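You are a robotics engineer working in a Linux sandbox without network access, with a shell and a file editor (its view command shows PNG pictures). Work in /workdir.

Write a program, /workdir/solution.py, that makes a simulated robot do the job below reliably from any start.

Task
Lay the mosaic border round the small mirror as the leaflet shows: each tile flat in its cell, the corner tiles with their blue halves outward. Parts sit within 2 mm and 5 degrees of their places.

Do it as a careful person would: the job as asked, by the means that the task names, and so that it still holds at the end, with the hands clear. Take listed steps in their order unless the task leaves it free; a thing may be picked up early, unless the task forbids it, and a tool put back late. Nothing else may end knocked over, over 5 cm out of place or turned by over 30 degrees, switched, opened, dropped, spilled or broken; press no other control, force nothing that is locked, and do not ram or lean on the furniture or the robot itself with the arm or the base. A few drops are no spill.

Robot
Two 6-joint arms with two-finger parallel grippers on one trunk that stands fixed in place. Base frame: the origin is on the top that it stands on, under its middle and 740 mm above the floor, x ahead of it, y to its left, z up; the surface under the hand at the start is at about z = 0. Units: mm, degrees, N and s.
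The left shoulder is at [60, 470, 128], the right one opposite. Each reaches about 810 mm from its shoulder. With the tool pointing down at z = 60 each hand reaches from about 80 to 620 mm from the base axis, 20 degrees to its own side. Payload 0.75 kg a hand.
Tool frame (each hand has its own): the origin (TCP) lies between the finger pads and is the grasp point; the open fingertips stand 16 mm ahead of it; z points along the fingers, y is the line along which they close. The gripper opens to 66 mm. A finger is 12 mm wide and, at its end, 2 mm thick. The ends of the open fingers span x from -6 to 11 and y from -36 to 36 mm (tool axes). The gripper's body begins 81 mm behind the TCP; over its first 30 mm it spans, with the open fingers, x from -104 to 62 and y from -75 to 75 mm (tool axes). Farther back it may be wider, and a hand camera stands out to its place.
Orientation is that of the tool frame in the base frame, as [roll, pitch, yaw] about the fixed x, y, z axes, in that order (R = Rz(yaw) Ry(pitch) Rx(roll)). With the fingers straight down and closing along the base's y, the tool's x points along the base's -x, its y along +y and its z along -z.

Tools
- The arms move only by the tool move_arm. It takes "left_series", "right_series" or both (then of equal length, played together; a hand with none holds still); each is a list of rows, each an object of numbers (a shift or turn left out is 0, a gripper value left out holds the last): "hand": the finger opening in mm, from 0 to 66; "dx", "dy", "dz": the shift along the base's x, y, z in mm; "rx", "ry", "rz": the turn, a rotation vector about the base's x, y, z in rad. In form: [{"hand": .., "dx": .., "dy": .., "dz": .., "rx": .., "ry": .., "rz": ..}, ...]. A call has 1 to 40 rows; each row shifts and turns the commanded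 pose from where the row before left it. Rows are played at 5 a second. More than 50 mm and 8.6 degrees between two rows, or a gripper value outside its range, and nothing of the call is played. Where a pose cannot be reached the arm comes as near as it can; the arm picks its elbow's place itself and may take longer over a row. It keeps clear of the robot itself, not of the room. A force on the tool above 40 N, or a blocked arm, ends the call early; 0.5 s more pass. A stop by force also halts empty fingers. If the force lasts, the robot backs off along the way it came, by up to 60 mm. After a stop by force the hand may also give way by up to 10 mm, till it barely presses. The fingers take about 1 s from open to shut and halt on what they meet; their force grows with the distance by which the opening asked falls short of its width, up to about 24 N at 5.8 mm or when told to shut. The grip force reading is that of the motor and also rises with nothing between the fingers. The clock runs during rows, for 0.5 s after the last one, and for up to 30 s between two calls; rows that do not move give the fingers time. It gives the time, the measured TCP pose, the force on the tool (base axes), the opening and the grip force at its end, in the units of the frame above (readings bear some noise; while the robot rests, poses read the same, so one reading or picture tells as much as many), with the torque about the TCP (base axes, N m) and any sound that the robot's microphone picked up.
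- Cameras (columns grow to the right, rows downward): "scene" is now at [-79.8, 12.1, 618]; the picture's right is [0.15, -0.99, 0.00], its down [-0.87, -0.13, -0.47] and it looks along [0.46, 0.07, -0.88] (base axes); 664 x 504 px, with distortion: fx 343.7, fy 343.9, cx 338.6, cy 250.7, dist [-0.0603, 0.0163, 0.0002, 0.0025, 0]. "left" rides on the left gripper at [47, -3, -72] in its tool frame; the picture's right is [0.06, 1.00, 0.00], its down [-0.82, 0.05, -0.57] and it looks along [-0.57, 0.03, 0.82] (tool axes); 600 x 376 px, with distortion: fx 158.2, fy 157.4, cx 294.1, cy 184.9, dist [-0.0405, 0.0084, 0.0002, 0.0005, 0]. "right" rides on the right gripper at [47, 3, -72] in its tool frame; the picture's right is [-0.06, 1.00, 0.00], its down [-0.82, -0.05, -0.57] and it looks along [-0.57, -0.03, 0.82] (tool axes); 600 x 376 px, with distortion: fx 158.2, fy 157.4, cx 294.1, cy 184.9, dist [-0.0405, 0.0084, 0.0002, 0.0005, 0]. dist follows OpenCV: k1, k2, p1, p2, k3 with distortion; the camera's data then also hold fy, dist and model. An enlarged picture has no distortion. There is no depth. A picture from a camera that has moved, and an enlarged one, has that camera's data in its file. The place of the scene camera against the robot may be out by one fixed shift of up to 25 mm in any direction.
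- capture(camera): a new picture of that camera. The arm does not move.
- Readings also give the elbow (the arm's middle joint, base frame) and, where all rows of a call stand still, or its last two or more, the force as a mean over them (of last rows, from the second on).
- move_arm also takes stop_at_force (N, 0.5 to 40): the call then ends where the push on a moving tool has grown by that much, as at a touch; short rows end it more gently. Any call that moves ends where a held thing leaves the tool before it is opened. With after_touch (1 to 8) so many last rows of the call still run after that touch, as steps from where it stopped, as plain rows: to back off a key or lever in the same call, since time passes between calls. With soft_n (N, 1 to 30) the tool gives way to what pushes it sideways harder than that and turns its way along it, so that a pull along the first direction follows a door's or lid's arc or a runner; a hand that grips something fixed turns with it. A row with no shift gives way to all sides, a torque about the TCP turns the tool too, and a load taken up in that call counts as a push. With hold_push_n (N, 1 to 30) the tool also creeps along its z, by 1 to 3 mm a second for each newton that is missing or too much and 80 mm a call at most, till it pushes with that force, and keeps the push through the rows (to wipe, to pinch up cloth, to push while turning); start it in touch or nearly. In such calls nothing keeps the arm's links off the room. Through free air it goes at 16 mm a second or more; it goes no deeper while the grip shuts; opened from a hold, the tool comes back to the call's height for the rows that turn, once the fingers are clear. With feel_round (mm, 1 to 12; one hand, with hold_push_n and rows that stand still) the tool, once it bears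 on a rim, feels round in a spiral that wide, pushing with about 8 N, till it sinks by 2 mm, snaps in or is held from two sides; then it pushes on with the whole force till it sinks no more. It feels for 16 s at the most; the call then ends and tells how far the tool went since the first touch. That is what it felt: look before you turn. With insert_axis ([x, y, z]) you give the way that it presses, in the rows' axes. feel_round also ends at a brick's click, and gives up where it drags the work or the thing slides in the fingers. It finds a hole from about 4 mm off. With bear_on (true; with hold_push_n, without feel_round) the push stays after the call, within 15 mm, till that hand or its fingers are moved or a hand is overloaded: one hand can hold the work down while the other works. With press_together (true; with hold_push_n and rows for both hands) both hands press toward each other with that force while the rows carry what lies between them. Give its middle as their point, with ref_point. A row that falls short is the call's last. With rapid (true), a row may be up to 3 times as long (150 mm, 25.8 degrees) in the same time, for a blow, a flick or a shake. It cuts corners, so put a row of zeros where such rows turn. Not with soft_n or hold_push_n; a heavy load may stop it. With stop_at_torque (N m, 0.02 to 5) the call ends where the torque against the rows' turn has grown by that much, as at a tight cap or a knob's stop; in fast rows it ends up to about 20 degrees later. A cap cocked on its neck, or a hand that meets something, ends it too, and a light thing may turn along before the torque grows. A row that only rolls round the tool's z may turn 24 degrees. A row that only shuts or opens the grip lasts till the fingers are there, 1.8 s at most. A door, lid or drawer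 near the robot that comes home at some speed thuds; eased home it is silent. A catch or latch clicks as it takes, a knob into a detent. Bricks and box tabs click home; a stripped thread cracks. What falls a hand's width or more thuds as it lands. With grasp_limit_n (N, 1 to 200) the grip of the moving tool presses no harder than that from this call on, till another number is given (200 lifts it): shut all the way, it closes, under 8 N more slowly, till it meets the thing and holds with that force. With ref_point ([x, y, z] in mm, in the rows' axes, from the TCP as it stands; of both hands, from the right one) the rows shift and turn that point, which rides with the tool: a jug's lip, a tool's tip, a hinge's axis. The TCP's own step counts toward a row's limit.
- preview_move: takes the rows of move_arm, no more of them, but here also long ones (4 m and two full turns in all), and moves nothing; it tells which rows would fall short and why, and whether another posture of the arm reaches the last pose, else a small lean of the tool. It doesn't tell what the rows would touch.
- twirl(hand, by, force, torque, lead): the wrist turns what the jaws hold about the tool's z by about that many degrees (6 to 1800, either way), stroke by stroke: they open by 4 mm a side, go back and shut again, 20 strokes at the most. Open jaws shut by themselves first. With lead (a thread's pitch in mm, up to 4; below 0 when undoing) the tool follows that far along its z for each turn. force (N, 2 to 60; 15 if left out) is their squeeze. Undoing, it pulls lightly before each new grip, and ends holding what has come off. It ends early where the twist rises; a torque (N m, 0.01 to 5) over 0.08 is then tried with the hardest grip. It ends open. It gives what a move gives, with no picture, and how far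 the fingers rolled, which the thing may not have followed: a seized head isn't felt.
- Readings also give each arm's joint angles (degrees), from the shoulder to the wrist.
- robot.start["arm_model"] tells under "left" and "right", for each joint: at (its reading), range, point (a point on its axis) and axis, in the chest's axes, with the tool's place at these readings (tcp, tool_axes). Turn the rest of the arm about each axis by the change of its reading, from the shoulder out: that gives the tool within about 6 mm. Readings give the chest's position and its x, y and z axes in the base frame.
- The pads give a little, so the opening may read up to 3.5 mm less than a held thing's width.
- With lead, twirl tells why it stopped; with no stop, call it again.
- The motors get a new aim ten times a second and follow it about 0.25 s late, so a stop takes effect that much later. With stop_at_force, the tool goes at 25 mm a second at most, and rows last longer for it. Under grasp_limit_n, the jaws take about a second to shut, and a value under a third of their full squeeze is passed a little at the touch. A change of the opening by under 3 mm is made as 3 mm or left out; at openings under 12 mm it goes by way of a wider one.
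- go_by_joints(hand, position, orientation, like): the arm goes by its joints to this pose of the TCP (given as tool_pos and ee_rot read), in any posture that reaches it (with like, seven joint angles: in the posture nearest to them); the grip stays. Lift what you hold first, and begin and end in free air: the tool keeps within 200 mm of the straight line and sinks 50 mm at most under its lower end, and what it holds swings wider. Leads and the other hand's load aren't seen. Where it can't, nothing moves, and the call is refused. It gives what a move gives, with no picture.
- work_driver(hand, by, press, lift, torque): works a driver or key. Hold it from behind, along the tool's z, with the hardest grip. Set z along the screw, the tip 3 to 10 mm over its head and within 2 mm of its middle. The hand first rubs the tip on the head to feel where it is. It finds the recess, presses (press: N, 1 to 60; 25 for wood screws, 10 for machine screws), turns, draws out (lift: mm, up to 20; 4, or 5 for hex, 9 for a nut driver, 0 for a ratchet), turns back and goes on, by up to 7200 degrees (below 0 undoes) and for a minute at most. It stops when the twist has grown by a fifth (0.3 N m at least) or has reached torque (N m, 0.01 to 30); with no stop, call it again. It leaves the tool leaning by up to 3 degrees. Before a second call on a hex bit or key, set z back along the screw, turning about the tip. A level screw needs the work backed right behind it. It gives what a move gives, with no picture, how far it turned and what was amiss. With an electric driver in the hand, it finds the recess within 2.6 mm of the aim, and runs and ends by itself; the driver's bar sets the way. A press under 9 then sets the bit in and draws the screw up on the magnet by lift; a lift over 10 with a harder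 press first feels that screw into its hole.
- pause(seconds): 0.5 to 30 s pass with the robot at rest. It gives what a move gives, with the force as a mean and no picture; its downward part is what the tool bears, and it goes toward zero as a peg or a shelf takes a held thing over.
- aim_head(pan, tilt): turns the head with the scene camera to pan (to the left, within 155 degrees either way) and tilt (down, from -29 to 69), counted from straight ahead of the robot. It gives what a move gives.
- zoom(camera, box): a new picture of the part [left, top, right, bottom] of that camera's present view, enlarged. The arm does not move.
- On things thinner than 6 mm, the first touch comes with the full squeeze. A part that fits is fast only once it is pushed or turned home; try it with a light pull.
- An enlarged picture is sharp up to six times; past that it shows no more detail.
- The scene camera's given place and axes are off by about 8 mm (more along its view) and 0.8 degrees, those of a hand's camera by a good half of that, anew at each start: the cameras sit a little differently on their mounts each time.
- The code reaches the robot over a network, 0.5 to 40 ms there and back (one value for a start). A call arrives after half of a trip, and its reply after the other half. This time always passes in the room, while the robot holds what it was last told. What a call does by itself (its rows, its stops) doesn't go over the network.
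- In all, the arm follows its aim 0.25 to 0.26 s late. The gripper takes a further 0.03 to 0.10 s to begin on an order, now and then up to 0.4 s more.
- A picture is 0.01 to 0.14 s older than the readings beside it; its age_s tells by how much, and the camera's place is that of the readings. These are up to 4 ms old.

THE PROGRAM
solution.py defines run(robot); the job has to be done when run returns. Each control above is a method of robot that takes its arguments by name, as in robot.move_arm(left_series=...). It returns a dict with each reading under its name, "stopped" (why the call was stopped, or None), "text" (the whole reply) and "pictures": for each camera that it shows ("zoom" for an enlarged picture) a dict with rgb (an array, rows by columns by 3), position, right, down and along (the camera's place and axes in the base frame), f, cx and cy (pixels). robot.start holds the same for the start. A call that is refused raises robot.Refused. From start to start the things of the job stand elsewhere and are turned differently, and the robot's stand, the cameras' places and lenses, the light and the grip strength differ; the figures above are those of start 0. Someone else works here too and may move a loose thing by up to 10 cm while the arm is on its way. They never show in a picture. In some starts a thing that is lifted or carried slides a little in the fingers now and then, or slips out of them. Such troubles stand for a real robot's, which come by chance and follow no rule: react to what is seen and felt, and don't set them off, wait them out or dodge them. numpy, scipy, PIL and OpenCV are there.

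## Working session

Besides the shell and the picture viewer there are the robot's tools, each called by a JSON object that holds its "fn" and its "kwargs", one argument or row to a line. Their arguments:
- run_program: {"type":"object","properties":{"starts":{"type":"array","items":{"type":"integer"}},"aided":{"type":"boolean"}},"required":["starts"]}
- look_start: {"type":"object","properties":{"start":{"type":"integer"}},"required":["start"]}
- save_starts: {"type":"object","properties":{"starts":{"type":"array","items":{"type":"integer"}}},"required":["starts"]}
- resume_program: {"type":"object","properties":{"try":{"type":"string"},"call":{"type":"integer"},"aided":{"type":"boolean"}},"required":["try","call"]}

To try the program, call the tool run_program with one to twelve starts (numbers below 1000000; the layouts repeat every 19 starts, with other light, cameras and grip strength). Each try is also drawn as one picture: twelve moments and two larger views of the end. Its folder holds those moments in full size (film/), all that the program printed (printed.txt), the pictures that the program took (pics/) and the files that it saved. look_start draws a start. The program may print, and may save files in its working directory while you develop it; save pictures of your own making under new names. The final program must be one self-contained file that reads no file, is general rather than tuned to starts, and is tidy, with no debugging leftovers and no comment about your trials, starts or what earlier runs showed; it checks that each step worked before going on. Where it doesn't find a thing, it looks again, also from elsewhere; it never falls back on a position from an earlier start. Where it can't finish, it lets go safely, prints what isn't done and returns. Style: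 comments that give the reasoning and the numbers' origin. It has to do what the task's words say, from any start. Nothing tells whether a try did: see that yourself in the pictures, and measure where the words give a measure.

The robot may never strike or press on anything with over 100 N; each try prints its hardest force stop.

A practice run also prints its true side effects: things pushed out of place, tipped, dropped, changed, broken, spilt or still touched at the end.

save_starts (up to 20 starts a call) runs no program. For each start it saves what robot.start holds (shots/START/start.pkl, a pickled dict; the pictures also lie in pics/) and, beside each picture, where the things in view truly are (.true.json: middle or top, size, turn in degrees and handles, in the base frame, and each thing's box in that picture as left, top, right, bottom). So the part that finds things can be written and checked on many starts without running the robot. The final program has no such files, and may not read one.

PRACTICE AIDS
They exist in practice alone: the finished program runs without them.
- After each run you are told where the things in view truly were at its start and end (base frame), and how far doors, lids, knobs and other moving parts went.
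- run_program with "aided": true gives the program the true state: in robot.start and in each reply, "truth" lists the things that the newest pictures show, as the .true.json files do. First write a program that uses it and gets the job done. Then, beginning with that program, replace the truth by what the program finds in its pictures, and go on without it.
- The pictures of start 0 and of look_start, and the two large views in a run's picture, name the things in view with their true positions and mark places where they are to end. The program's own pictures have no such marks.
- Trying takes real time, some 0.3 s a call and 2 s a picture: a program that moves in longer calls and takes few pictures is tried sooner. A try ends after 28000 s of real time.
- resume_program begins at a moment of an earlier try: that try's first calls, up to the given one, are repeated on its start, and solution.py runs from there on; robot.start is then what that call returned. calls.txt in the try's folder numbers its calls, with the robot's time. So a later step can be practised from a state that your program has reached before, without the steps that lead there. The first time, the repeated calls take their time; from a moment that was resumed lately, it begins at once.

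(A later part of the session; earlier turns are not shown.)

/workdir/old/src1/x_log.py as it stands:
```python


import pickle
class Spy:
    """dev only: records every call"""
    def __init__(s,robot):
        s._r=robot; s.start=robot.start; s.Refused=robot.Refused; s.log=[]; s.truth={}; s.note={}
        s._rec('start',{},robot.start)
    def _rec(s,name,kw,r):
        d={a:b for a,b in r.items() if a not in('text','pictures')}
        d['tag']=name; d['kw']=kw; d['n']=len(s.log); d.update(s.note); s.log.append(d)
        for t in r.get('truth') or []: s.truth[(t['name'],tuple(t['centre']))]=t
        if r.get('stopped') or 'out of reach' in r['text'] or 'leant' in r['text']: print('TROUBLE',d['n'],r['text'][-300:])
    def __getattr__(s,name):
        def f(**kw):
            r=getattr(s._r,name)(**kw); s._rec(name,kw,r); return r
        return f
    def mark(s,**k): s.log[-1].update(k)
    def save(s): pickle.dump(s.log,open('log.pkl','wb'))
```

```bash
cd /workdir; sed -n 331,700p src/g_job.py; cat src/x_log.py; cat build.sh
```

```text
        for pitch in sorted(range(-90, 91, 10), key=abs):
            for arm, count in product(self.arms, range(4)):
                grasp = hold(count, pitch)
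                tool = tile.frame @ grasp
                cost = (pitch / 25) ** 2 + 0.2 * (arm is not self.working)
                cost += 2 * sum(arm is other and tool[:3, 0] @ before[:3, 0] > 0.8 for other, before in failures)
                if cost >= best[0] or tilt_of(tool) > 36 or tool[2, 2] > 0:
                    continue
                cost += self.effort(arm, tool) + np.clip(3 - self.finger_room(tool, tile), 0, 8) * 3
                if cost < best[0]:
                    ways = self.layings(arm, tile.kind, grasp) if level and abs(pitch) <= 20 else []
                    direct = bool(ways) and ways[0][0] < 3
                    cost += ways[0][0] if direct else 3
                    if cost < best[0]:
                        best = cost, arm, grasp, direct
        if best[0] == np.inf:
            raise Trouble("a tile is out of reach")
        log("  plan", best[1].name, "%.1f" % best[0], best[3], "tool yaw %.0f tilt %.0f" % (yaw_of(tile.frame @ best[2] @ DOWN), tilt_of(tile.frame @ best[2]))) #dbg
        return best[1:]

    def resting_place(self, arm, tile, grasp):
        """A pose in which to set a tile down on bare ground, from where some arm can lay it."""
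        helpers = [a for a in self.arms if any(self.layings(a, tile.kind, hold(count, 0)) for count in range(4))]
        others = np.array([other.frame[:2, 3] for other in self.loose if other is not tile] + [(0, 0)])
        spots = []
        for depth, bare in self.bare.items():
            places = self.ground[::3, ::3][bare[::3, ::3]] * (1, 1, 0) + Z * (self.board[2, 3] - depth + TILE[2])
            reach = {a: np.linalg.norm((places - a.shoulder)[:, :2], axis=1) for a in self.arms}
            room = np.minimum(np.linalg.norm(places[:, None, :2] - others, axis=2).min(1) - 14, self.over_rim(places))
            farthest = np.maximum(reach[arm], np.min([reach[a] for a in helpers or self.arms], axis=0))
            # Between 300 and 520 mm from its shoulder, a hand can turn freely.
            cost = (np.linalg.norm(places - tile.frame[:3, 3], axis=1) / 200 + np.maximum(45 - room, 0) / 4
                    + np.maximum(farthest - 520, 0) / 15 + np.maximum(300 - reach[arm], 0) / 15)
            spots += list(zip(cost[room > 28], places[room > 28]))
        for _, place in sorted(spots, key=lambda spot: spot[0])[:20]:
            options = []
            for yaw in range(0, 360, 45):
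                # The hand leans by 25 degrees at most; the tile then tips the rest of the way by itself.
                tool = flat(*place, yaw) @ grasp
                lean = unit(np.cross(tool[:3, 2], -Z)) * np.radians(max(tilt_of(tool) - 25, 0))
                frame = pose(place, rot(lean) @ flat(0, 0, 0, yaw)[:3, :3])
                frame[2, 3] += place[2] - TILE[2] - apply(frame, CORNERS)[:, 2].min()
                cost = self.effort(arm, frame @ grasp)
                if cost < np.inf:
                    options.append((cost + abs(arm.solve(frame @ grasp)[5] - arm.q[5]) / 200, frame))
            if options:
                return min(options, key=lambda option: option[0])[1]
        raise Trouble("there is no room to set a tile down")

    def pick(self, tile):
        """Take a tile up. Returns whether it can be laid from this grasp."""
        kind = tile.kind
        self.failed.append((None, tile.frame))
        for _ in range(3):
            arm, grasp, direct = self.plan(tile)
            self.use(arm)
            self.failed[-1] = arm, tile.frame @ grasp
            arm.travel(raised(tile.frame @ grasp, max(CARRY, tile.frame[2, 3] + 55)), CARRY, GAPE)
            before = tile.frame
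            self.inspect(arm, tile)
            if tile.kind != kind:
                raise Trouble("the tile is of another kind")
            # Plan again if it lies otherwise than it seemed from afar.
            if np.degrees(np.linalg.norm(gap(before, tile.frame)[3:])) < 12:
                break
        arm.settle(pose(Z * 14) @ tile.frame @ grasp, 2)
        before = tile.frame
        self.inspect(arm, tile)
        if np.linalg.norm(gap(before, tile.frame) * [1, 1, 1, 30, 30, 30]) > 9:
            raise Trouble("the tile has moved")
        arm.settle(tile.frame @ grasp, 1.3)
        arm.grip(0)
        log("   gripped", arm.opening, "off", gap(tile.frame @ grasp, arm.here())[:3]) #dbg
        self.held = inv(arm.here()) @ tile.frame
        self.held[1, 3] = 0
        self.gripped = None
        arm.travel(raised(arm.here(), CARRY))
        self.see_held(arm.look(NEAR), kind)
        self.robot.mark(kind="held", held=self.held, tkind=tile.kind) #dbg
        self.failed.pop()
        return direct

    def holding(self):
        """The pads give a little: on a tile of 28 mm the opening reads about 27."""
        return self.held is not None and 23 < self.working.opening < 30

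    def see_held(self, view, kind):
        """Measure how the tile sits in the fingers, where it may have slid."""
        if not self.holding():
            raise Trouble("the tile isn't in the fingers")
        tool, others = view.arm.tool(view.q), self.laid_poses()
        frame, borne = tool @ self.held, 0
        if self.gripped is not None:
            frame, borne, _ = fit_tile(view, frame, kind, (0.8, 0.5), (0.5,) * 6, tool @ self.gripped, others)
        if borne < 0.65:
            frame, borne, _ = fit_tile(view, tool @ self.held, kind, (3, 2, 1, 0.6), (2, 2, 2, 3, 3, 3), others=others)
            place = frame[:3, 3]
            for outline in blobs(view, place[:2] - 45, place[:2] + 45, place[2], 0.4) if borne < 0.65 else ():
                _, fits, _, seen, other = see_tile(view, outline, place[2])[0]
                if fits > borne and seen == kind and np.linalg.norm(other[:3, 3] - place) < 15:
                    frame, borne = same_way(kind, other, tool @ self.held), fits
            self.gripped = inv(tool) @ frame
        change = gap(self.held, inv(tool) @ frame) #dbg
        log("   held", (inv(tool) @ frame)[:3, 3], "change", change[:3], np.degrees(change[3:]), "borne %.2f" % borne, "open", view.opening) #dbg
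        if borne < 0.45:
            raise Trouble("the tile isn't seen in the fingers")
        self.held = inv(tool) @ frame

    def let_go(self, opening):
        arm = self.working
        arm.grip(opening)
        self.held = None
        arm.travel(pose(Z * 24) @ arm.here())

    def set_down(self, tile):
        """Put the held tile flat on bare ground, to be taken anew."""
        arm = self.working
        frame = self.resting_place(arm, tile, inv(self.held))
        log("  set down at", frame[:3, 3], tilt_of(frame)) #dbg
        above = pose(Z * 10) @ frame @ inv(self.held)
        arm.travel(above, CARRY)
        arm.follow([arm.lowered(share * (arm.here()[2, 3] - above[2, 3] + 10)) for share in (0.5, 0.8, 1)], touch=True)
        tile.frame = flat(*(arm.here() @ self.held)[:2, 3], frame[2, 3], yaw_of(frame))
        self.let_go(GAPE)

    def see_both(self, kind, box, reaches, doubt):
        """One picture tells both where the board is and where the held tile is, whatever the arm's errors."""
        view = self.working.look(box)
        self.see_held(view, kind)
        board, spread, agree, tried = fit_board(view, self.board, reaches, doubt, self.in_cells(), [self.carried()])
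        self.robot.mark(kind="both", held=self.held, tkind=kind, board=board, board0=self.board, laid=dict(self.laid)) #dbg
        log("   board change", gap(self.board, board)[:3], np.degrees(gap(self.board, board)[3:]), agree, tried) #dbg
        if agree < max(0.55 * tried, 12):
            raise Trouble("the board isn't where it was")
        self.board = board
        return view

    def carried(self):
        return self.working.here() @ self.held

    def align(self, home):
        """Bring the hovering tile to where the shoulder alone will lower it into its cell. False if it is there.

        Each small step of the wrist scatters by about 0.4 mm, so steps are made till one lands well.
        """
        arm, goal = self.working, self.board @ pose(Z * RIB) @ home
        for steps in range(10):
            tile = self.carried()
            height = tile[2, 3] - goal[2, 3]
            landing = arm.tool(arm.lowered(height + 0.5)) @ self.held
            off = np.r_[goal[:3, 3] - landing[:3, 3], rotvec(goal[:3, :3] @ landing[:3, :3].T)]
            if np.linalg.norm(off[:2]) < 0.35 - 0.07 * bool(steps) and abs(off[5]) < np.radians(0.6) and height < 6:
                break
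            q = arm.step(tile[:3, 3], [3, 4, 5], [0, 1, 5], off)
            arm.follow([q if 1.2 < height < 5 else q + arm.lowered(height - 3) - arm.q])
        return steps > 0

    def insert(self, kind, home):
        """From just over its cell, lower the held tile into it. True if it went in."""
        arm = self.working
        for _ in range(3):
            self.see_both(kind, NEAR, (1.5, 0.8), (1, 1, 0.4, 0.15, 0.15, 0.4))
            log("   low", self.dbg_error(home)) #dbg
            if not self.align(home):
                break
        depth = (self.carried() - self.board @ home)[2, 3] + 0.5
        arm.follow([arm.lowered(depth * share) for share in (0.3, 0.6, 0.85, 1)], touch=True)
        self.see_both(kind, NEAR, (1.5, 0.8), (1, 1, 0.8, 0.25, 0.25, 0.4))
        foot = CORNERS[CORNERS[:, 2] < 0]
        off = apply(inv(self.board @ home) @ self.carried(), foot)
        log("   down", self.dbg_error(home), "out %.2f top %.2f" % ((abs(off) - TILE)[:, :2].max(), off[:, 2].max() + TILE[2]), "push", arm.push) #dbg
        return (abs(off) - TILE)[:, :2].max() < PLAY + 0.1 and off[:, 2].max() + TILE[2] < 3.5

    def lay(self, tile):
        """Lay the held tile in a cell for its kind, and see that it is seated."""
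        arm = self.working
        ways = self.layings(arm, tile.kind, inv(self.held))
        if not ways:
            return self.set_down(tile)
        _, cell, count = ways[0]
        home = seat(cell) @ quarter(count)
        log("  lay", cell, count) #dbg

        def tool_for(height):
            return self.board @ pose(Z * (RIB + height)) @ home @ inv(self.held)

        # With the hand 18 mm past the cell, the camera sees the cell's floor and much of the board.
        past = tool_for(19) @ pose(X * -18)
        arm.travel(past if arm.room(arm.solve(past)) > 0 else tool_for(19), CARRY)
        view = self.see_both(tile.kind, MIDDLE, (6, 3, 1.5, 0.8), (4, 4, 2, 0.4, 0.4, 2))
        if cell_state(view, self.board, cell, self.laid_poses() + [self.carried()]) == "filled":
            raise Trouble("something lies in the cell")
        for attempt in range(9):
            # The wrist's small steps tilt the tile little by little, and it may slide: so level it now and then.
            if attempt % 3 == 0 or tilt_of(inv(self.board) @ self.carried()) > 2:
                if attempt:
                    arm.travel(pose(Z * 14) @ arm.here())
                arm.settle(tool_for(14), 1.1)
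                arm.travel(tool_for(3.5))
            else:
                arm.follow([arm.lowered(-5)])
            if self.insert(tile.kind, home):
                break
        else:
            raise Trouble("the tile won't go into its cell")
        self.let_go(GAPE - 4)
        self.loose.remove(tile)
        self.laid[cell] = home
        self.verify(arm, cell)

    def dbg_error(self, home): #dbg
        frame = inv(self.board) @ self.carried() #dbg
        return np.r_[frame[:3, 3] - home[:3, 3], np.degrees(rotvec(frame[:3, :3] @ home[:3, :3].T))] #dbg
 #dbg
    def verify(self, arm, cell):
        """A tile that isn't seated counts as loose again, to be taken up and laid anew."""
        frame, seated = self.check_cell(arm, cell)
        log("   LAID" if seated else "   PERCHED", cell, self.robot.near(frame)) #dbg
        if not seated:
            del self.laid[cell]
            self.loose.append(Loose(KIND[cell], frame, 3))

    def review(self):
        """Look over the whole border once more, and closely at any tile that is in doubt."""
        doubted = set(self.laid)
        for arm in self.arms[::-1] if self.working is self.arms[1] else self.arms:
            view = self.find_board(arm)
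            doubted -= {cell for cell in doubted if self.lie_of(view, cell)[1]}
        for cell in sorted(doubted, key=lambda cell: (self.board @ seat(cell))[1, 3] * -self.working.side):
            place = (self.board @ seat(cell))[:3, 3]
            self.verify(min(self.arms, key=lambda arm: np.linalg.norm(place - arm.shoulder)), cell)

    def recover(self, tile):
        """After a mishap: rise, put down what is still held, and look at everything anew if things may have changed."""
        arm, handled = self.working, self.held is not None
        arm.travel(raised(arm.here(), CARRY + 10))
        arm.anchor(arm.q - arm.band(arm.q)[0])
        if self.holding():
            self.find_board(arm)
            self.set_down(tile)
        self.held = None
        if handled or tile is None:
            arm.grip(66)
            self.survey()
        elif tile in self.loose and len(self.failures(tile)) >= (2 if tile.votes > 0.7 else 1):
            self.loose.remove(tile)

    def next_tile(self, kind):
        """Tiles that lie on the board are in the way and go first; doubtful and troublesome ones go last."""
        for _ in range(2):
            tiles = [tile for tile in self.loose if tile.kind == kind]
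            if tiles:
                return min(tiles, key=lambda tile: 2 * len(self.failures(tile)) + 7 * (tile.votes <= 0.7)
                           - 5 * (self.over_rim(tile.frame[:3, 3]) < 0) + (tile.frame[1, 3] * self.working.side < 0))
            self.survey()
        raise Trouble(f"no {kind} tile is to be seen")

    def work(self):
        for arm in self.arms:
            arm.anchor(arm.solve(self.parking(arm)))
        for attempt in range(3):
            try:
                self.prepare()
                self.survey()
                break
            except Trouble as trouble:
                log("TROUBLE", trouble) #dbg
                if attempt == 2:
                    raise
        tile, mishap, most, idle = None, False, 0, 0
        while idle < 16:
            idle = 0 if len(self.laid) > most else idle + 1
            most = max(most, len(self.laid))
            try:
                if mishap:
                    self.recover(tile)
                tile, mishap = None, False
                kind = next((kind for kind in ORDER if self.open_cells(kind)), None)
                if kind is None:
                    self.review()
                    if len(self.laid) == len(RING):
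                        return
                    continue
                tile = self.next_tile(kind)
                log(kind, tile.frame[:3, 3], "call", len(self.robot.log)) #dbg
                (self.lay if self.pick(tile) else self.set_down)(tile)
            except Trouble as trouble:
                log("TROUBLE", trouble, "call", len(self.robot.log)) #dbg
                mishap = True
        raise Trouble("no headway")


def run(robot):
    job = Job(robot)
    try:
        job.work()
    except (Trouble, robot.Refused) as trouble:
        print("Stopped:", trouble)
    job.use(None)
    missing = [f"{len(job.open_cells(kind))} {kind}" for kind in ORDER if job.open_cells(kind)]
    print("Tiles not laid: " + ", ".join(missing) if missing else "The border is laid.")


import pickle, traceback
np.set_printoptions(precision=2,suppress=True,linewidth=200)
_dbg=open('dbg.txt','w')
def log(*a): print(*a,file=_dbg,flush=True)
class Spy:
    """dev only: records every call"""
    def __init__(s,robot):
        s._r=robot; s.start=robot.start; s.Refused=robot.Refused; s.log=[]; s.truth={}
        s._rec('start',{},robot.start)
        s.log[0]['cams']={k:{a:b for a,b in p.items() if a!='rgb'} for k,p in robot.start['pictures'].items()}
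    def _rec(s,name,kw,r):
        d={a:b for a,b in r.items() if a not in('text','pictures')}
        d['tag']=name; d['kw']=kw; d['n']=len(s.log); s.log.append(d)
        if name=='zoom': d['hand']=kw['camera']; d['box']=kw['box']; d['kind']=''
        if r.get('truth'): s.truth=r['truth']
        if r.get('stopped') or 'out of reach' in r['text'] or 'leant' in r['text'] or 'short' in r['text'] or 'thud' in r['text']: log('ROBOT SAYS',d['n'],r.get('stopped'),'|',r['text'][-200:].replace('\n',' / ') if not r.get('stopped') else '')
    def __getattr__(s,name):
        def f(**kw):
            r=getattr(s._r,name)(**kw); s._rec(name,kw,r); return r
        return f
    def near(s,frame):
        T=[t for t in s.truth if 'tile' in t['name']]
        if not T: return ''
        t=min(T,key=lambda t:np.linalg.norm(np.array(t['centre'][:2])-frame[:2,3])); return 'TRUE %s d %.0f tilt %s z %s'%(t['name'].split()[0],np.linalg.norm(np.array(t['centre'][:2])-frame[:2,3]),t['tilt'],t['foot_top_z'])
    def mark(s,**k): s.log[-1].update(k)
    def save(s): pickle.dump(s.log,open('log.pkl','wb'))
_run=run
def run(robot):
    robot=Spy(robot)
    try: _run(robot)
    except Exception: log(traceback.format_exc()); raise
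    finally: robot.save()
#!/bin/bash
cd /workdir
if [ "$1" = final ]; then cat src/[a-w]_*.py | grep -v '#dbg$' > solution.py; else cat src/[a-x]_*.py > solution.py; fi
python3 -m py_compile solution.py && wc -l solution.py
```

```bash
cd /workdir; ./build.sh
```

```text
1435 solution.py
```

{"fn": "run_program", "kwargs": {
  "starts": [0,3],
  "aided": true
}}

```text
start 0: the program ran to its end; ended at 848 s after 725 calls; force stops 0; side effects: none; picture: runs/014_start0/film.png
truly, at the start (base frame, mm): small mirror board middle [290.0, 13.0, 17.0], turned -2.0 degrees; two-colour corner tile middle [210.0, 333.0, 13.0], turned -26.0 degrees; two-colour corner tile middle [405.0, -213.0, 16.0], turned -91.0 degrees; two-colour corner tile middle [447.0, -58.0, 16.0], turned -11.0 degrees; two-colour corner tile middle [388.0, 337.0, 14.0], turned 45.0 degrees; teal mosaic tile middle [422.0, 227.0, 16.0], turned -138.0 degrees; yellow mosaic tile middle [235.0, 216.0, 16.0], turned 108.0 degrees; blue mosaic tile middle [441.0, -157.0, 16.0], turned -62.0 degrees; teal mosaic tile middle [206.0, -204.0, 12.0], turned 80.0 degrees; yellow mosaic tile middle [384.0, -159.0, 16.0], turned 46.0 degrees; blue mosaic tile middle [216.0, 283.0, 16.0], turned -5.0 degrees; white mosaic tile middle [427.0, 146.0, 16.0], turned 113.0 degrees; teal mosaic tile middle [311.0, -291.0, 16.0], turned -50.0 degrees; yellow mosaic tile middle [265.0, -129.0, 16.0], turned 63.0 degrees; blue mosaic tile middle [335.0, 229.0, 16.0], turned -86.0 degrees; teal mosaic tile middle [335.0, 163.0, 16.0], turned -99.0 degrees
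truly, at the end (base frame, mm): small mirror board middle [290.0, 13.0, 17.0], turned -2.0 degrees; two-colour corner tile middle [210.0, 333.0, 13.0], turned -26.0 degrees; two-colour corner tile middle [211.0, -47.0, 28.0], turned -2.0 degrees; two-colour corner tile middle [365.0, -51.0, 28.0], turned 88.0 degrees; two-colour corner tile middle [215.0, 78.0, 28.0], turned -92.0 degrees; teal mosaic tile middle [422.0, 227.0, 16.0], turned -138.0 degrees; yellow mosaic tile middle [235.0, 216.0, 16.0], turned 108.0 degrees; blue mosaic tile middle [441.0, -157.0, 16.0], turned -62.0 degrees; teal mosaic tile middle [206.0, -204.0, 12.0], turned 80.0 degrees; yellow mosaic tile middle [384.0, -159.0, 16.0], turned 46.0 degrees; blue mosaic tile middle [216.0, 283.0, 16.0], turned -5.0 degrees; white mosaic tile middle [427.0, 146.0, 16.0], turned 113.0 degrees; teal mosaic tile middle [311.0, -291.0, 16.0], turned -50.0 degrees; yellow mosaic tile middle [265.0, -129.0, 16.0], turned 63.0 degrees; blue mosaic tile middle [335.0, 229.0, 16.0], turned -86.0 degrees; teal mosaic tile middle [335.0, 163.0, 16.0], turned -99.0 degrees
Stopped: no headway
Tiles not laid: 1 corner, 4 teal, 4 yellow, 4 blue, 2 white

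start 3: the program ran to its end; ended at 1353 s after 1463 calls; force stops 0; side effects: none; picture: runs/014_start3/film.png
truly, at the start (base frame, mm): small mirror board middle [335.0, 58.0, 17.0], turned -90.0 degrees; two-colour corner tile middle [381.0, 369.0, 16.0], turned 59.0 degrees; two-colour corner tile middle [405.0, -163.0, 16.0], turned -91.0 degrees; two-colour corner tile middle [335.0, -163.0, 16.0], turned -81.0 degrees; two-colour corner tile middle [209.0, 364.0, 13.0], turned 165.0 degrees; teal mosaic tile middle [412.0, 202.0, 16.0], turned 2.0 degrees; yellow mosaic tile middle [218.0, 286.0, 16.0], turned -56.0 degrees; blue mosaic tile middle [423.0, -73.0, 16.0], turned 126.0 degrees; teal mosaic tile middle [405.0, -229.0, 16.0], turned 86.0 degrees; yellow mosaic tile middle [327.0, 224.0, 16.0], turned -35.0 degrees; blue mosaic tile middle [312.0, 359.0, 16.0], turned 108.0 degrees; white mosaic tile middle [450.0, 264.0, 16.0], turned -1.0 degrees; teal mosaic tile middle [204.0, -245.0, 11.0], turned 103.0 degrees; yellow mosaic tile middle [211.0, 67.0, 14.0], turned 161.0 degrees; blue mosaic tile middle [335.0, 279.0, 16.0], turned -86.0 degrees; yellow mosaic tile middle [210.0, -30.0, 13.0], turned 87.0 degrees
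truly, at the end (base frame, mm): small mirror board middle [332.0, 62.0, 17.0], turned -91.0 degrees; two-colour corner tile middle [271.0, 139.0, 28.0], turned -90.0 degrees; two-colour corner tile middle [396.0, 139.0, 28.0], turned 179.0 degrees; two-colour corner tile middle [394.0, -16.0, 28.0], turned 89.0 degrees; two-colour corner tile middle [270.0, -15.0, 28.0], turned 0.0 degrees; teal mosaic tile middle [395.0, 107.0, 28.0], turned -91.0 degrees; yellow mosaic tile middle [218.0, 286.0, 16.0], turned -56.0 degrees; blue mosaic tile middle [423.0, -73.0, 16.0], turned 126.0 degrees; teal mosaic tile middle [270.0, 15.0, 28.0], turned -90.0 degrees; yellow mosaic tile middle [327.0, 224.0, 16.0], turned -35.0 degrees; blue mosaic tile middle [312.0, 359.0, 16.0], turned 108.0 degrees; teal mosaic tile middle [270.0, 108.0, 28.0], turned -91.0 degrees; yellow mosaic tile middle [209.0, 67.0, 13.0], turned 165.0 degrees; blue mosaic tile middle [335.0, 279.0, 16.0], turned -86.0 degrees; teal mosaic tile middle [183.0, 130.0, 6.0], turned -135.0 degrees; yellow mosaic tile middle [209.0, -30.0, 12.0], turned 90.0 degrees
Stopped: no headway
Tiles not laid: 2 teal, 4 yellow, 4 blue, 2 white
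```

```bash
cd /workdir; cut -c1-190 runs/014_start0/dbg.txt | head -230
```

```text
left tips 2.5751727635464 [ 49.47  -5.89 -77.48]
   board [276.48   8.86  25.88] 0.0 4.7 (233, 248)
   board [294.76  16.84  24.76] 1.0 1.3 (186, 208)
   board [301.93  21.87  23.75] -0.2 0.4 (143, 168)
   board [303.06  22.9   24.27] -0.4 0.6 (162, 188)
   board [302.05  24.07  24.33] -0.4 0.4 (147, 158)
   board [301.63  24.22  23.98] -0.5 0.3 (149, 149)
right tips 1.5464405663968126 [ 46.47  10.5  -71.09]
   board [284.97  18.97  28.11] -0.2 2.1 (208, 218)
   board [287.64  14.15  23.68] -0.4 0.7 (186, 190)
   board [289.47  11.8   23.72] -2.0 0.4 (155, 155)
   board [288.99  11.18  24.03] -2.0 0.4 (163, 189)
   board [288.11   9.66  24.18] -2.2 0.4 (145, 147)
   board [289.7   10.74  24.01] -2.4 0.4 (121, 121)
calibrated [286.08  14.29  23.09] -2.1808880773901635 0.3233045502563376 [0.67 0.28 0.86 0.54 0.72 0.55 0.35 0.41 0.64 0.63 0.55 0.82]
    [ 1.95  0.38 -0.21 -4.5   0.22 -1.16  0.02 -0.04] [ 50.    -5.81 -77.13]
    [ 0.57  0.3   0.25 -1.41  0.36  2.29 -0.36 -0.09] [ 46.12  10.87 -70.94]
   board [286.57  14.39  23.86] -2.2 0.3 (248, 266)
  loose blue [ 439. -157.] 5.0 TRUE blue d 2 tilt 0 z [10.0, 21.0]
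  loose blue [ 262. -212.] 4.0 TRUE teal d 56 tilt 26 z [0.0, 24.0]
  loose blue [332. 229.] 6.0 TRUE blue d 3 tilt 0 z [10.0, 21.0]
  loose blue [213. 285.] 4.0 TRUE blue d 4 tilt 0 z [10.0, 21.0]
  loose corner [444. -57.] 3.8 TRUE two-colour d 3 tilt 0 z [10.0, 21.0]
  loose corner [ 403. -212.] 6.0 TRUE two-colour d 3 tilt 0 z [10.0, 21.0]
  loose corner [385. 336.] 2.4 TRUE two-colour d 3 tilt 29 z [0.0, 29.0]
  loose corner [208. 335.] 1.3 TRUE two-colour d 3 tilt 44 z [0.0, 27.0]
  loose teal [ 308. -289.] 5.8 TRUE teal d 4 tilt 0 z [10.0, 21.0]
  loose teal [333. 165.] 6.0 TRUE teal d 3 tilt 0 z [10.0, 21.0]
  loose teal [ 202. -203.] 4.0 TRUE teal d 4 tilt 26 z [0.0, 24.0]
  loose teal [419. 227.] 6.0 TRUE teal d 3 tilt 0 z [10.0, 21.0]
  loose white [ 424. -302.] 5.0 TRUE two-colour d 92 tilt 0 z [10.0, 21.0]
  loose white [424. 145.] 5.0 TRUE white d 4 tilt 0 z [10.0, 21.0]
  loose white [237. -10.] 0.5 TRUE yellow d 122 tilt 0 z [10.0, 21.0]
  loose yellow [ 382. -158.] 5.0 TRUE yellow d 2 tilt 0 z [10.0, 21.0]
  loose yellow [ 263. -127.] 5.0 TRUE yellow d 3 tilt 0 z [10.0, 21.0]
  loose yellow [231. 218.] 4.0 TRUE yellow d 4 tilt 0 z [10.0, 21.0]
  loose yellow [128. -99.] 1.6 TRUE teal d 131 tilt 26 z [0.0, 24.0]
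corner [444.09 -57.28  14.86] call 78
  plan right 0.2 True tool yaw 170 tilt 0
   tile corner [442.86 -55.92  11.56] yaw 168.9 tilt 0.6 borne 0.98 sure 1.00 TRUE two-colour d 5 tilt 0 z [10.0, 21.0]
   tile corner [442.61 -56.41  12.49] yaw 168.6 tilt 0.9 borne 0.95 sure 1.00 TRUE two-colour d 5 tilt 0 z [10.0, 21.0]
   gripped 26.9 off [ 0.35 -0.48  0.17]
   held [ 1.3  -0.31 15.17] change [ 0.41 -0.31 -0.34] [-0.46  0.03 -0.49] borne 0.93 open 26.9
  lay (5, 0) 3
   held [ 1.08 -0.5  15.61] change [ 0.22 -0.19 -0.44] [ 0.17 -0.43 -0.17] borne 0.83 open 26.9
   board change [-0.43 -0.24 -0.61] [ 0.13 -0.09 -0.02] 72 72
   held [ 1.18 -0.4  15.5 ] change [-0.1   0.1   0.11] [-0.09  0.05  0.04] borne 0.89 open 26.9
   board change [ 0.02  0.09 -0.19] [-0.02  0.24  0.  ] 24 24
   low [-0.17  0.18  6.27 -0.14 -0.02  0.01]
   held [ 1.18 -0.4  15.49] change [-0.01  0.01  0.01] [-0.   -0.03 -0.01] borne 0.92 open 26.9
   board change [-0.23 -0.41  0.21] [-0.03 -0.03  0.14] 18 18
   low [ 0.39  0.87  4.01 -0.24  0.   -0.13]
   held [ 1.18 -0.4  15.5 ] change [ 0.    0.   -0.01] [ 0.01 -0.02 -0.  ] borne 0.93 open 26.9
   board change [ 0.12 -0.08  0.04] [-0.   -0.02 -0.01] 18 18
   low [ 0.3   0.74  4.04 -0.36  0.   -0.12]
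   held [ 1.13 -0.41 15.58] change [ 0.06 -0.02 -0.08] [-0.05 -0.22 -0.05] borne 0.92 open 26.9
   board change [-0.08 -0.1  -0.26] [ 0.03 -0.01 -0.03] 17 22
   down [-0.68 -0.78 -2.01 -1.23  0.54 -0.14] out 0.93 top -1.58 push -1.5
   held [ 1.17 -0.4  15.51] change [-0.04  0.01  0.07] [0.08 0.24 0.08] borne 0.92 open 26.9
   board change [ 0.07  0.1  -0.36] [ 0.03  0.06 -0.02] 22 24
   low [-0.25 -0.09  4.51 -0.61  0.11 -0.06]
   held [ 1.18 -0.39 15.51] change [-0.01  0.    0.  ] [ 0.   -0.02  0.02] borne 0.93 open 26.9
   board change [0.03 0.11 0.57] [-0.08 -0.06  0.03] 19 19
   low [ 0.41  0.68  4.75 -0.25 -0.01 -0.06]
   held [ 1.13 -0.41 15.58] change [ 0.05 -0.01 -0.07] [-0.08 -0.15 -0.09] borne 0.92 open 26.9
   board change [-0.15 -0.14 -0.05] [ 0.   -0.02  0.08] 17 22
   down [-0.52 -0.33 -1.95 -1.01  0.46 -0.23] out 0.62 top -1.59 push 0.0
   board change [-0.09  0.1  -0.46] [ 0.08  0.02 -0.08] 59 71
   lie (5, 0) [-0.17  0.2  -0.78] [ 0.21 -0.13  0.14] 0.98 corner 1.00 TRUE two-colour d 4 tilt 0 z [22.0, 33.0]
   LAID (5, 0) TRUE two-colour d 4 tilt 0 z [22.0, 33.0]
corner [ 402.54 -212.14   14.86] call 112
  plan right 0.2 True tool yaw 88 tilt 0
   tile corner [ 401.74 -211.96   12.35] yaw 88.5 tilt 0.8 borne 0.97 sure 1.00 TRUE two-colour d 3 tilt 0 z [10.0, 21.0]
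   tile corner [ 401.28 -212.16   12.29] yaw 88.5 tilt 0.5 borne 0.92 sure 1.00 TRUE two-colour d 4 tilt 0 z [10.0, 21.0]
   gripped 26.9 off [ 0.66 -0.24  1.1 ]
   held [ 1.   -0.25 14.34] change [ 0.35 -0.25 -0.45] [-1.2  -1.35 -0.23] borne 0.93 open 26.9
  lay (0, 0) 2
   held [ 0.8  -0.33 14.55] change [ 0.2  -0.08 -0.21] [ 0.2   1.39 -0.19] borne 0.92 open 26.9
   board change [-0.23 -0.47  0.01] [ 0.1   0.01 -0.01] 58 58
   held [ 0.83 -0.29 14.55] change [-0.03  0.04  0.  ] [ 0.26  0.05 -0.02] borne 0.86 open 26.9
   board change [ 0.33 -0.51 -0.  ] [ 0.22  0.04 -0.39] 24 24
   low [ 0.04  0.22  6.62 -0.48 -0.04  0.29]
   held [ 0.8  -0.3  14.58] change [ 0.03 -0.01 -0.03] [0.06 0.07 0.01] borne 0.87 open 26.9
   board change [ 0.25 -0.22  0.2 ] [ 0.16  0.07 -0.06] 24 24
   low [ 0.17  1.41  6.83 -0.39 -0.27  0.06]
   held [ 0.95 -0.24 14.48] change [-0.15  0.05  0.1 ] [-0.14 -0.9   0.07] borne 0.83 open 26.9
   board change [-0.34  0.1   0.12] [0.06 0.02 0.16] 17 22
   down [-0.42 -0.19 -0.68 -1.22  0.98 -0.03] out 0.51 top -0.14 push -1.6
   board change [-0.17  0.92  0.02] [-0.42 -0.29  0.2 ] 64 74
   lie (0, 0) [ 0.35  0.76 -1.19] [-0.15  0.3   0.12] 0.96 corner 1.00 TRUE two-colour d 6 tilt 0 z [22.0, 33.0]
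   LAID (0, 0) TRUE two-colour d 6 tilt 0 z [22.0, 33.0]
corner [384.77 336.1   14.86] call 139
  plan left 0.3 True tool yaw -129 tilt 0
   tile corner [386.53 336.75  13.24] yaw -131.2 tilt 28.6 borne 0.94 sure 1.00 TRUE two-colour d 1 tilt 29 z [0.0, 29.0]
  plan left 4.8 False tool yaw 52 tilt 18
   tile corner [386.67 337.36  12.29] yaw -130.9 tilt 28.5 borne 0.92 sure 1.00 TRUE two-colour d 1 tilt 29 z [0.0, 29.0]
   tile corner [386.95 337.21  12.61] yaw -131.4 tilt 30.2 borne 0.93 sure 1.00 TRUE two-colour d 1 tilt 29 z [0.0, 29.0]
   gripped 26.9 off [ 0.39 -0.05  0.84]
   held [ 0.99  0.15 14.49] change [-0.7  -0.15 -0.09] [-0.49  0.57  0.45] borne 0.93 open 26.9
  set down at [351.   327.    14.61] 0.0
corner [347.35 329.43  14.61] call 154
  plan left 0.1 True tool yaw 180 tilt 0
   tile corner [345.66 328.65  13.51] yaw 179.8 tilt 0.5 borne 0.98 sure 1.00 TRUE two-colour d 2 tilt 0 z [10.0, 21.0]
TROUBLE the tile isn't where it was call 158
corner [207.85 334.74  14.86] call 160
  plan left 0.9 True tool yaw -110 tilt 0
TROUBLE the tile isn't where it was call 162
corner [345.66 328.65  13.51] call 164
  plan left 0.1 True tool yaw -90 tilt 1
   tile corner [346.61 328.4   13.75] yaw 179.7 tilt 0.1 borne 0.97 sure 1.00 TRUE two-colour d 2 tilt 0 z [10.0, 21.0]
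   tile corner [346.67 328.28  13.79] yaw 179.7 tilt 0.2 borne 0.95 sure 1.00 TRUE two-colour d 2 tilt 0 z [10.0, 21.0]
   gripped 26.9 off [-0.18  0.22  0.36]
   held [ 1.56  0.36 14.99] change [-0.36  0.6  -0.35] [0.49 0.35 0.07] borne 0.93 open 26.9
  lay (0, 4) 1
   held [ 1.71  0.26 14.81] change [ 0.1  -0.15  0.19] [-0.58 -0.15 -0.  ] borne 0.92 open 26.9
   board change [ 0.88  0.62 -0.75] [-0.24  0.26 -0.04] 66 82
   held [ 1.52  0.34 15.11] change [-0.08  0.19 -0.31] [-0.03 -0.32 -0.08] borne 0.89 open 26.9
   board change [-0.26  0.01  0.02] [-0.06  0.   -0.02] 22 22
   low [ 0.56 -0.49  5.23  0.48 -0.05 -0.26]
   held [ 1.52  0.33 15.11] change [ 0.01 -0.    0.  ] [-0.01 -0.06 -0.07] borne 0.88 open 26.9
   board change [-0.15  0.21  0.13] [-0.04  0.02 -0.01] 22 22
   low [ 0.59 -1.25  5.11  0.46 -0.09 -0.02]
   held [ 1.53  0.33 15.1 ] change [ 0.   -0.01  0.01] [-0.01  0.05  0.08] borne 0.89 open 26.9
   board change [ 0.08 -0.25 -0.15] [-0.03 -0.02  0.07] 22 22
   low [ 0.3  -0.59  5.14  0.54 -0.08 -0.11]
   held [ 1.5   0.34 15.15] change [-0.    0.03 -0.05] [0.07 0.04 0.07] borne 0.87 open 26.9
   board change [ 0.01  0.18 -0.39] [-0.02 -0.05 -0.08] 20 24
   down [-0.3   0.29  1.04  1.11  0.38  0.01] out 0.40 top 1.40 push 0.0
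   board change [-0.1  -0.12  1.02] [-0.16 -0.44  0.07] 62 77
   lie (0, 4) [ 0.88 -0.43 -0.84] [-0.58 -0.05 -0.27] 0.99 corner 1.00 TRUE two-colour d 4 tilt 0 z [22.0, 33.0]
   LAID (0, 4) TRUE two-colour d 4 tilt 0 z [22.0, 33.0]
corner [207.85 334.74  14.86] call 189
  plan left 1.0 True tool yaw 160 tilt 0
   tile corner [207.98 335.16  11.65] yaw 153.4 tilt 44.2 borne 0.97 sure 1.00 TRUE two-colour d 3 tilt 44 z [0.0, 27.0]
  plan left 7.5 False tool yaw -27 tilt 6
   tile corner [209.02 334.37  11.66] yaw 153.3 tilt 44.6 borne 0.91 sure 1.00 TRUE two-colour d 2 tilt 44 z [0.0, 27.0]
   tile corner [213.63 329.36 -26.47] yaw 151.1 tilt 1.1 borne 0.49 sure 0.77 TRUE two-colour d 5 tilt 44 z [0.0, 27.0]
TROUBLE the tile isn't where it was call 195
   board [285.89  14.45  22.91] -2.2 0.4 (195, 226)
  loose blue [332. 229.] 6.0 TRUE blue d 3 tilt 0 z [10.0, 21.0]
  loose blue [213. 286.] 4.0 TRUE blue d 4 tilt 0 z [10.0, 21.0]
  loose blue [ 439. -156.] 5.0 TRUE blue d 2 tilt 0 z [10.0, 21.0]
  loose blue [ 262. -212.] 4.0 TRUE teal d 56 tilt 26 z [0.0, 24.0]
  loose corner [208. 335.] 1.6 TRUE two-colour d 3 tilt 44 z [0.0, 27.0]
  loose teal [331. 162.] 6.0 TRUE teal d 4 tilt 0 z [10.0, 21.0]
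  loose teal [419. 227.] 6.0 TRUE teal d 3 tilt 0 z [10.0, 21.0]
  loose teal [ 307. -290.] 5.6 TRUE teal d 4 tilt 0 z [10.0, 21.0]
  loose teal [ 202. -203.] 3.9 TRUE teal d 4 tilt 26 z [0.0, 24.0]
  loose white [424. 145.] 4.9 TRUE white d 3 tilt 0 z [10.0, 21.0]
  loose white [ 425. -302.] 5.0 TRUE teal d 115 tilt 0 z [10.0, 21.0]
  loose white [243.  30.] 0.5 TRUE two-colour d 56 tilt 0 z [22.0, 33.0]
  loose yellow [232. 218.] 4.0 TRUE yellow d 4 tilt 0 z [10.0, 21.0]
  loose yellow [ 261. -128.] 5.0 TRUE yellow d 4 tilt 0 z [10.0, 21.0]
  loose yellow [ 382. -158.] 5.0 TRUE yellow d 2 tilt 0 z [10.0, 21.0]
  loose yellow [128. -99.] 2.1 TRUE two-colour d 98 tilt 0 z [22.0, 33.0]
corner [207.82 334.76  13.91] call 225
  plan left 1.0 True tool yaw 160 tilt 0
   tile corner [208.01 334.77  11.96] yaw 153.3 tilt 44.2 borne 0.96 sure 1.00 TRUE two-colour d 3 tilt 44 z [0.0, 27.0]
  plan left 9.5 False tool yaw -27 tilt 6
   tile corner [209.01 334.42  11.6 ] yaw 153.2 tilt 44.6 borne 0.92 sure 1.00 TRUE two-colour d 2 tilt 44 z [0.0, 27.0]
   tile corner [213.56 329.41 -25.2 ] yaw 150.8 tilt 1.4 borne 0.46 sure 0.79 TRUE two-colour d 5 tilt 44 z [0.0, 27.0]
TROUBLE the tile isn't where it was call 231
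   board [285.76  14.36  22.97] -2.2 0.4 (196, 226)
  loose blue [332. 230.] 3.0 TRUE blue d 3 tilt 0 z [10.0, 21.0]
  loose blue [213. 286.] 2.0 TRUE blue d 4 tilt 0 z [10.0, 21.0]
  loose blue [ 439. -157.] 3.0 TRUE blue d 2 tilt 0 z [10.0, 21.0]
  loose blue [ 262. -212.] 2.0 TRUE teal d 56 tilt 26 z [0.0, 24.0]
  loose corner [207. 335.] 0.7 TRUE two-colour d 3 tilt 44 z [0.0, 27.0]
  loose teal [331. 163.] 4.0 TRUE teal d 4 tilt 0 z [10.0, 21.0]
  loose teal [419. 227.] 3.0 TRUE teal d 3 tilt 0 z [10.0, 21.0]
  loose teal [ 307. -290.] 2.7 TRUE teal d 4 tilt 0 z [10.0, 21.0]
  loose teal [ 204. -201.] 2.0 TRUE teal d 3 tilt 26 z [0.0, 24.0]
  loose white [424. 145.] 3.0 TRUE white d 3 tilt 0 z [10.0, 21.0]
  loose white [ 424. -303.] 2.0 TRUE teal d 114 tilt 0 z [10.0, 21.0]
  loose white [243.  29.] 0.5 TRUE two-colour d 56 tilt 0 z [22.0, 33.0]
  loose yellow [231. 219.] 2.0 TRUE yellow d 4 tilt 0 z [10.0, 21.0]
  loose yellow [ 261. -129.] 3.0 TRUE yellow d 4 tilt 0 z [10.0, 21.0]
  loose yellow [ 382. -158.] 3.0 TRUE yellow d 2 tilt 0 z [10.0, 21.0]
  loose yellow [131. -90.] 1.1 TRUE two-colour d 91 tilt 0 z [22.0, 33.0]
corner [207.5  334.98  13.97] call 248
  plan left 1.1 True tool yaw 170 tilt 10
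   tile corner [207.23 334.6   10.86] yaw 153.2 tilt 43.8 borne 0.87 sure 1.00 TRUE two-colour d 3 tilt 44 z [0.0, 27.0]
  plan left 9.7 False tool yaw 153 tilt 6
   tile corner [208.2  334.94  12.18] yaw 153.3 tilt 44.1 borne 0.94 sure 1.00 TRUE two-colour d 3 tilt 44 z [0.0, 27.0]
   tile white [207.42 332.32   4.85] yaw -9.6 tilt 59.5 borne 0.83 sure 1.00 TRUE two-colour d 3 tilt 44 z [0.0, 27.0]
TROUBLE the tile has moved call 255
   board [285.82  14.51  23.13] -2.2 0.3 (195, 226)
  loose blue [331. 229.] 6.0 TRUE blue d 4 tilt 0 z [10.0, 21.0]
  loose blue [213. 286.] 4.0 TRUE blue d 4 tilt 0 z [10.0, 21.0]
  loose blue [ 439. -156.] 5.0 TRUE blue d 3 tilt 0 z [10.0, 21.0]
  loose blue [ 261. -212.] 4.0 TRUE teal d 56 tilt 26 z [0.0, 24.0]
  loose corner [208. 335.] 1.7 TRUE two-colour d 3 tilt 44 z [0.0, 27.0]
  loose teal [331. 163.] 6.0 TRUE teal d 4 tilt 0 z [10.0, 21.0]
  loose teal [419. 227.] 6.0 TRUE teal d 3 tilt 0 z [10.0, 21.0]
  loose teal [ 307. -290.] 5.6 TRUE teal d 4 tilt 0 z [10.0, 21.0]
  loose teal [ 204. -201.] 4.0 TRUE teal d 3 tilt 26 z [0.0, 24.0]
  loose white [424. 145.] 4.9 TRUE white d 3 tilt 0 z [10.0, 21.0]
  loose white [ 424. -302.] 5.0 TRUE teal d 113 tilt 0 z [10.0, 21.0]
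  loose white [244.  29.] 0.5 TRUE two-colour d 57 tilt 0 z [22.0, 33.0]
  loose yellow [231. 218.] 4.0 TRUE yellow d 4 tilt 0 z [10.0, 21.0]
  loose yellow [ 261. -128.] 5.0 TRUE yellow d 4 tilt 0 z [10.0, 21.0]
  loose yellow [ 382. -158.] 5.0 TRUE yellow d 2 tilt 0 z [10.0, 21.0]
  loose yellow [128. -99.] 2.4 TRUE two-colour d 98 tilt 0 z [22.0, 33.0]
corner [207.7  335.37  14.13] call 285
  plan left 1.3 True tool yaw 69 tilt 0
   tile corner [208.91 335.96  10.7 ] yaw 153.9 tilt 43.2 borne 0.84 sure 1.00 TRUE two-colour d 3 tilt 44 z [0.0, 27.0]
  plan left 9.6 False tool yaw 154 tilt 7
   tile corner [207.95 334.91  11.43] yaw 153.6 tilt 44.0 borne 0.93 sure 1.00 TRUE two-colour d 3 tilt 44 z [0.0, 27.0]
   tile white [204.79 333.36  -2.17] yaw -4.5 tilt 65.6 borne 0.64 sure 1.00 TRUE two-colour d 5 tilt 44 z [0.0, 27.0]
TROUBLE the tile has moved call 291
   board [285.85  14.48  23.09] -2.2 0.3 (194, 225)
  loose blue [332. 230.] 6.0 TRUE blue d 3 tilt 0 z [10.0, 21.0]
  loose blue [213. 286.] 4.0 TRUE blue d 4 tilt 0 z [10.0, 21.0]
  loose blue [ 439. -156.] 5.0 TRUE blue d 2 tilt 0 z [10.0, 21.0]
  loose blue [ 262. -212.] 4.0 TRUE teal d 56 tilt 26 z [0.0, 24.0]
  loose corner [208. 335.] 1.6 TRUE two-colour d 3 tilt 44 z [0.0, 27.0]
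  loose teal [332. 163.] 6.0 TRUE teal d 3 tilt 0 z [10.0, 21.0]
  loose teal [419. 227.] 6.0 TRUE teal d 3 tilt 0 z [10.0, 21.0]
  loose teal [ 307. -290.] 5.7 TRUE teal d 4 tilt 0 z [10.0, 21.0]
  loose teal [ 202. -203.] 4.0 TRUE teal d 4 tilt 26 z [0.0, 24.0]
  loose white [424. 145.] 4.9 TRUE white d 3 tilt 0 z [10.0, 21.0]
  loose white [ 424. -302.] 5.0 TRUE teal d 114 tilt 0 z [10.0, 21.0]
  loose white [244.  30.] 0.5 TRUE two-colour d 56 tilt 0 z [22.0, 33.0]
  loose white [237. -26.] 0.3 TRUE two-colour d 34 tilt 0 z [22.0, 33.0]
  loose yellow [ 379. -158.] 6.0 TRUE yellow d 5 tilt 0 z [10.0, 21.0]
  loose yellow [231. 218.] 4.0 TRUE yellow d 5 tilt 0 z [10.0, 21.0]
  loose yellow [ 261. -128.] 5.0 TRUE yellow d 4 tilt 0 z [10.0, 21.0]
  loose yellow [128. -99.] 2.5 TRUE two-colour d 98 tilt 0 z [22.0, 33.0]
corner [208.   334.82  14.09] call 321
  plan left 1.3 True tool yaw 70 tilt 0
```

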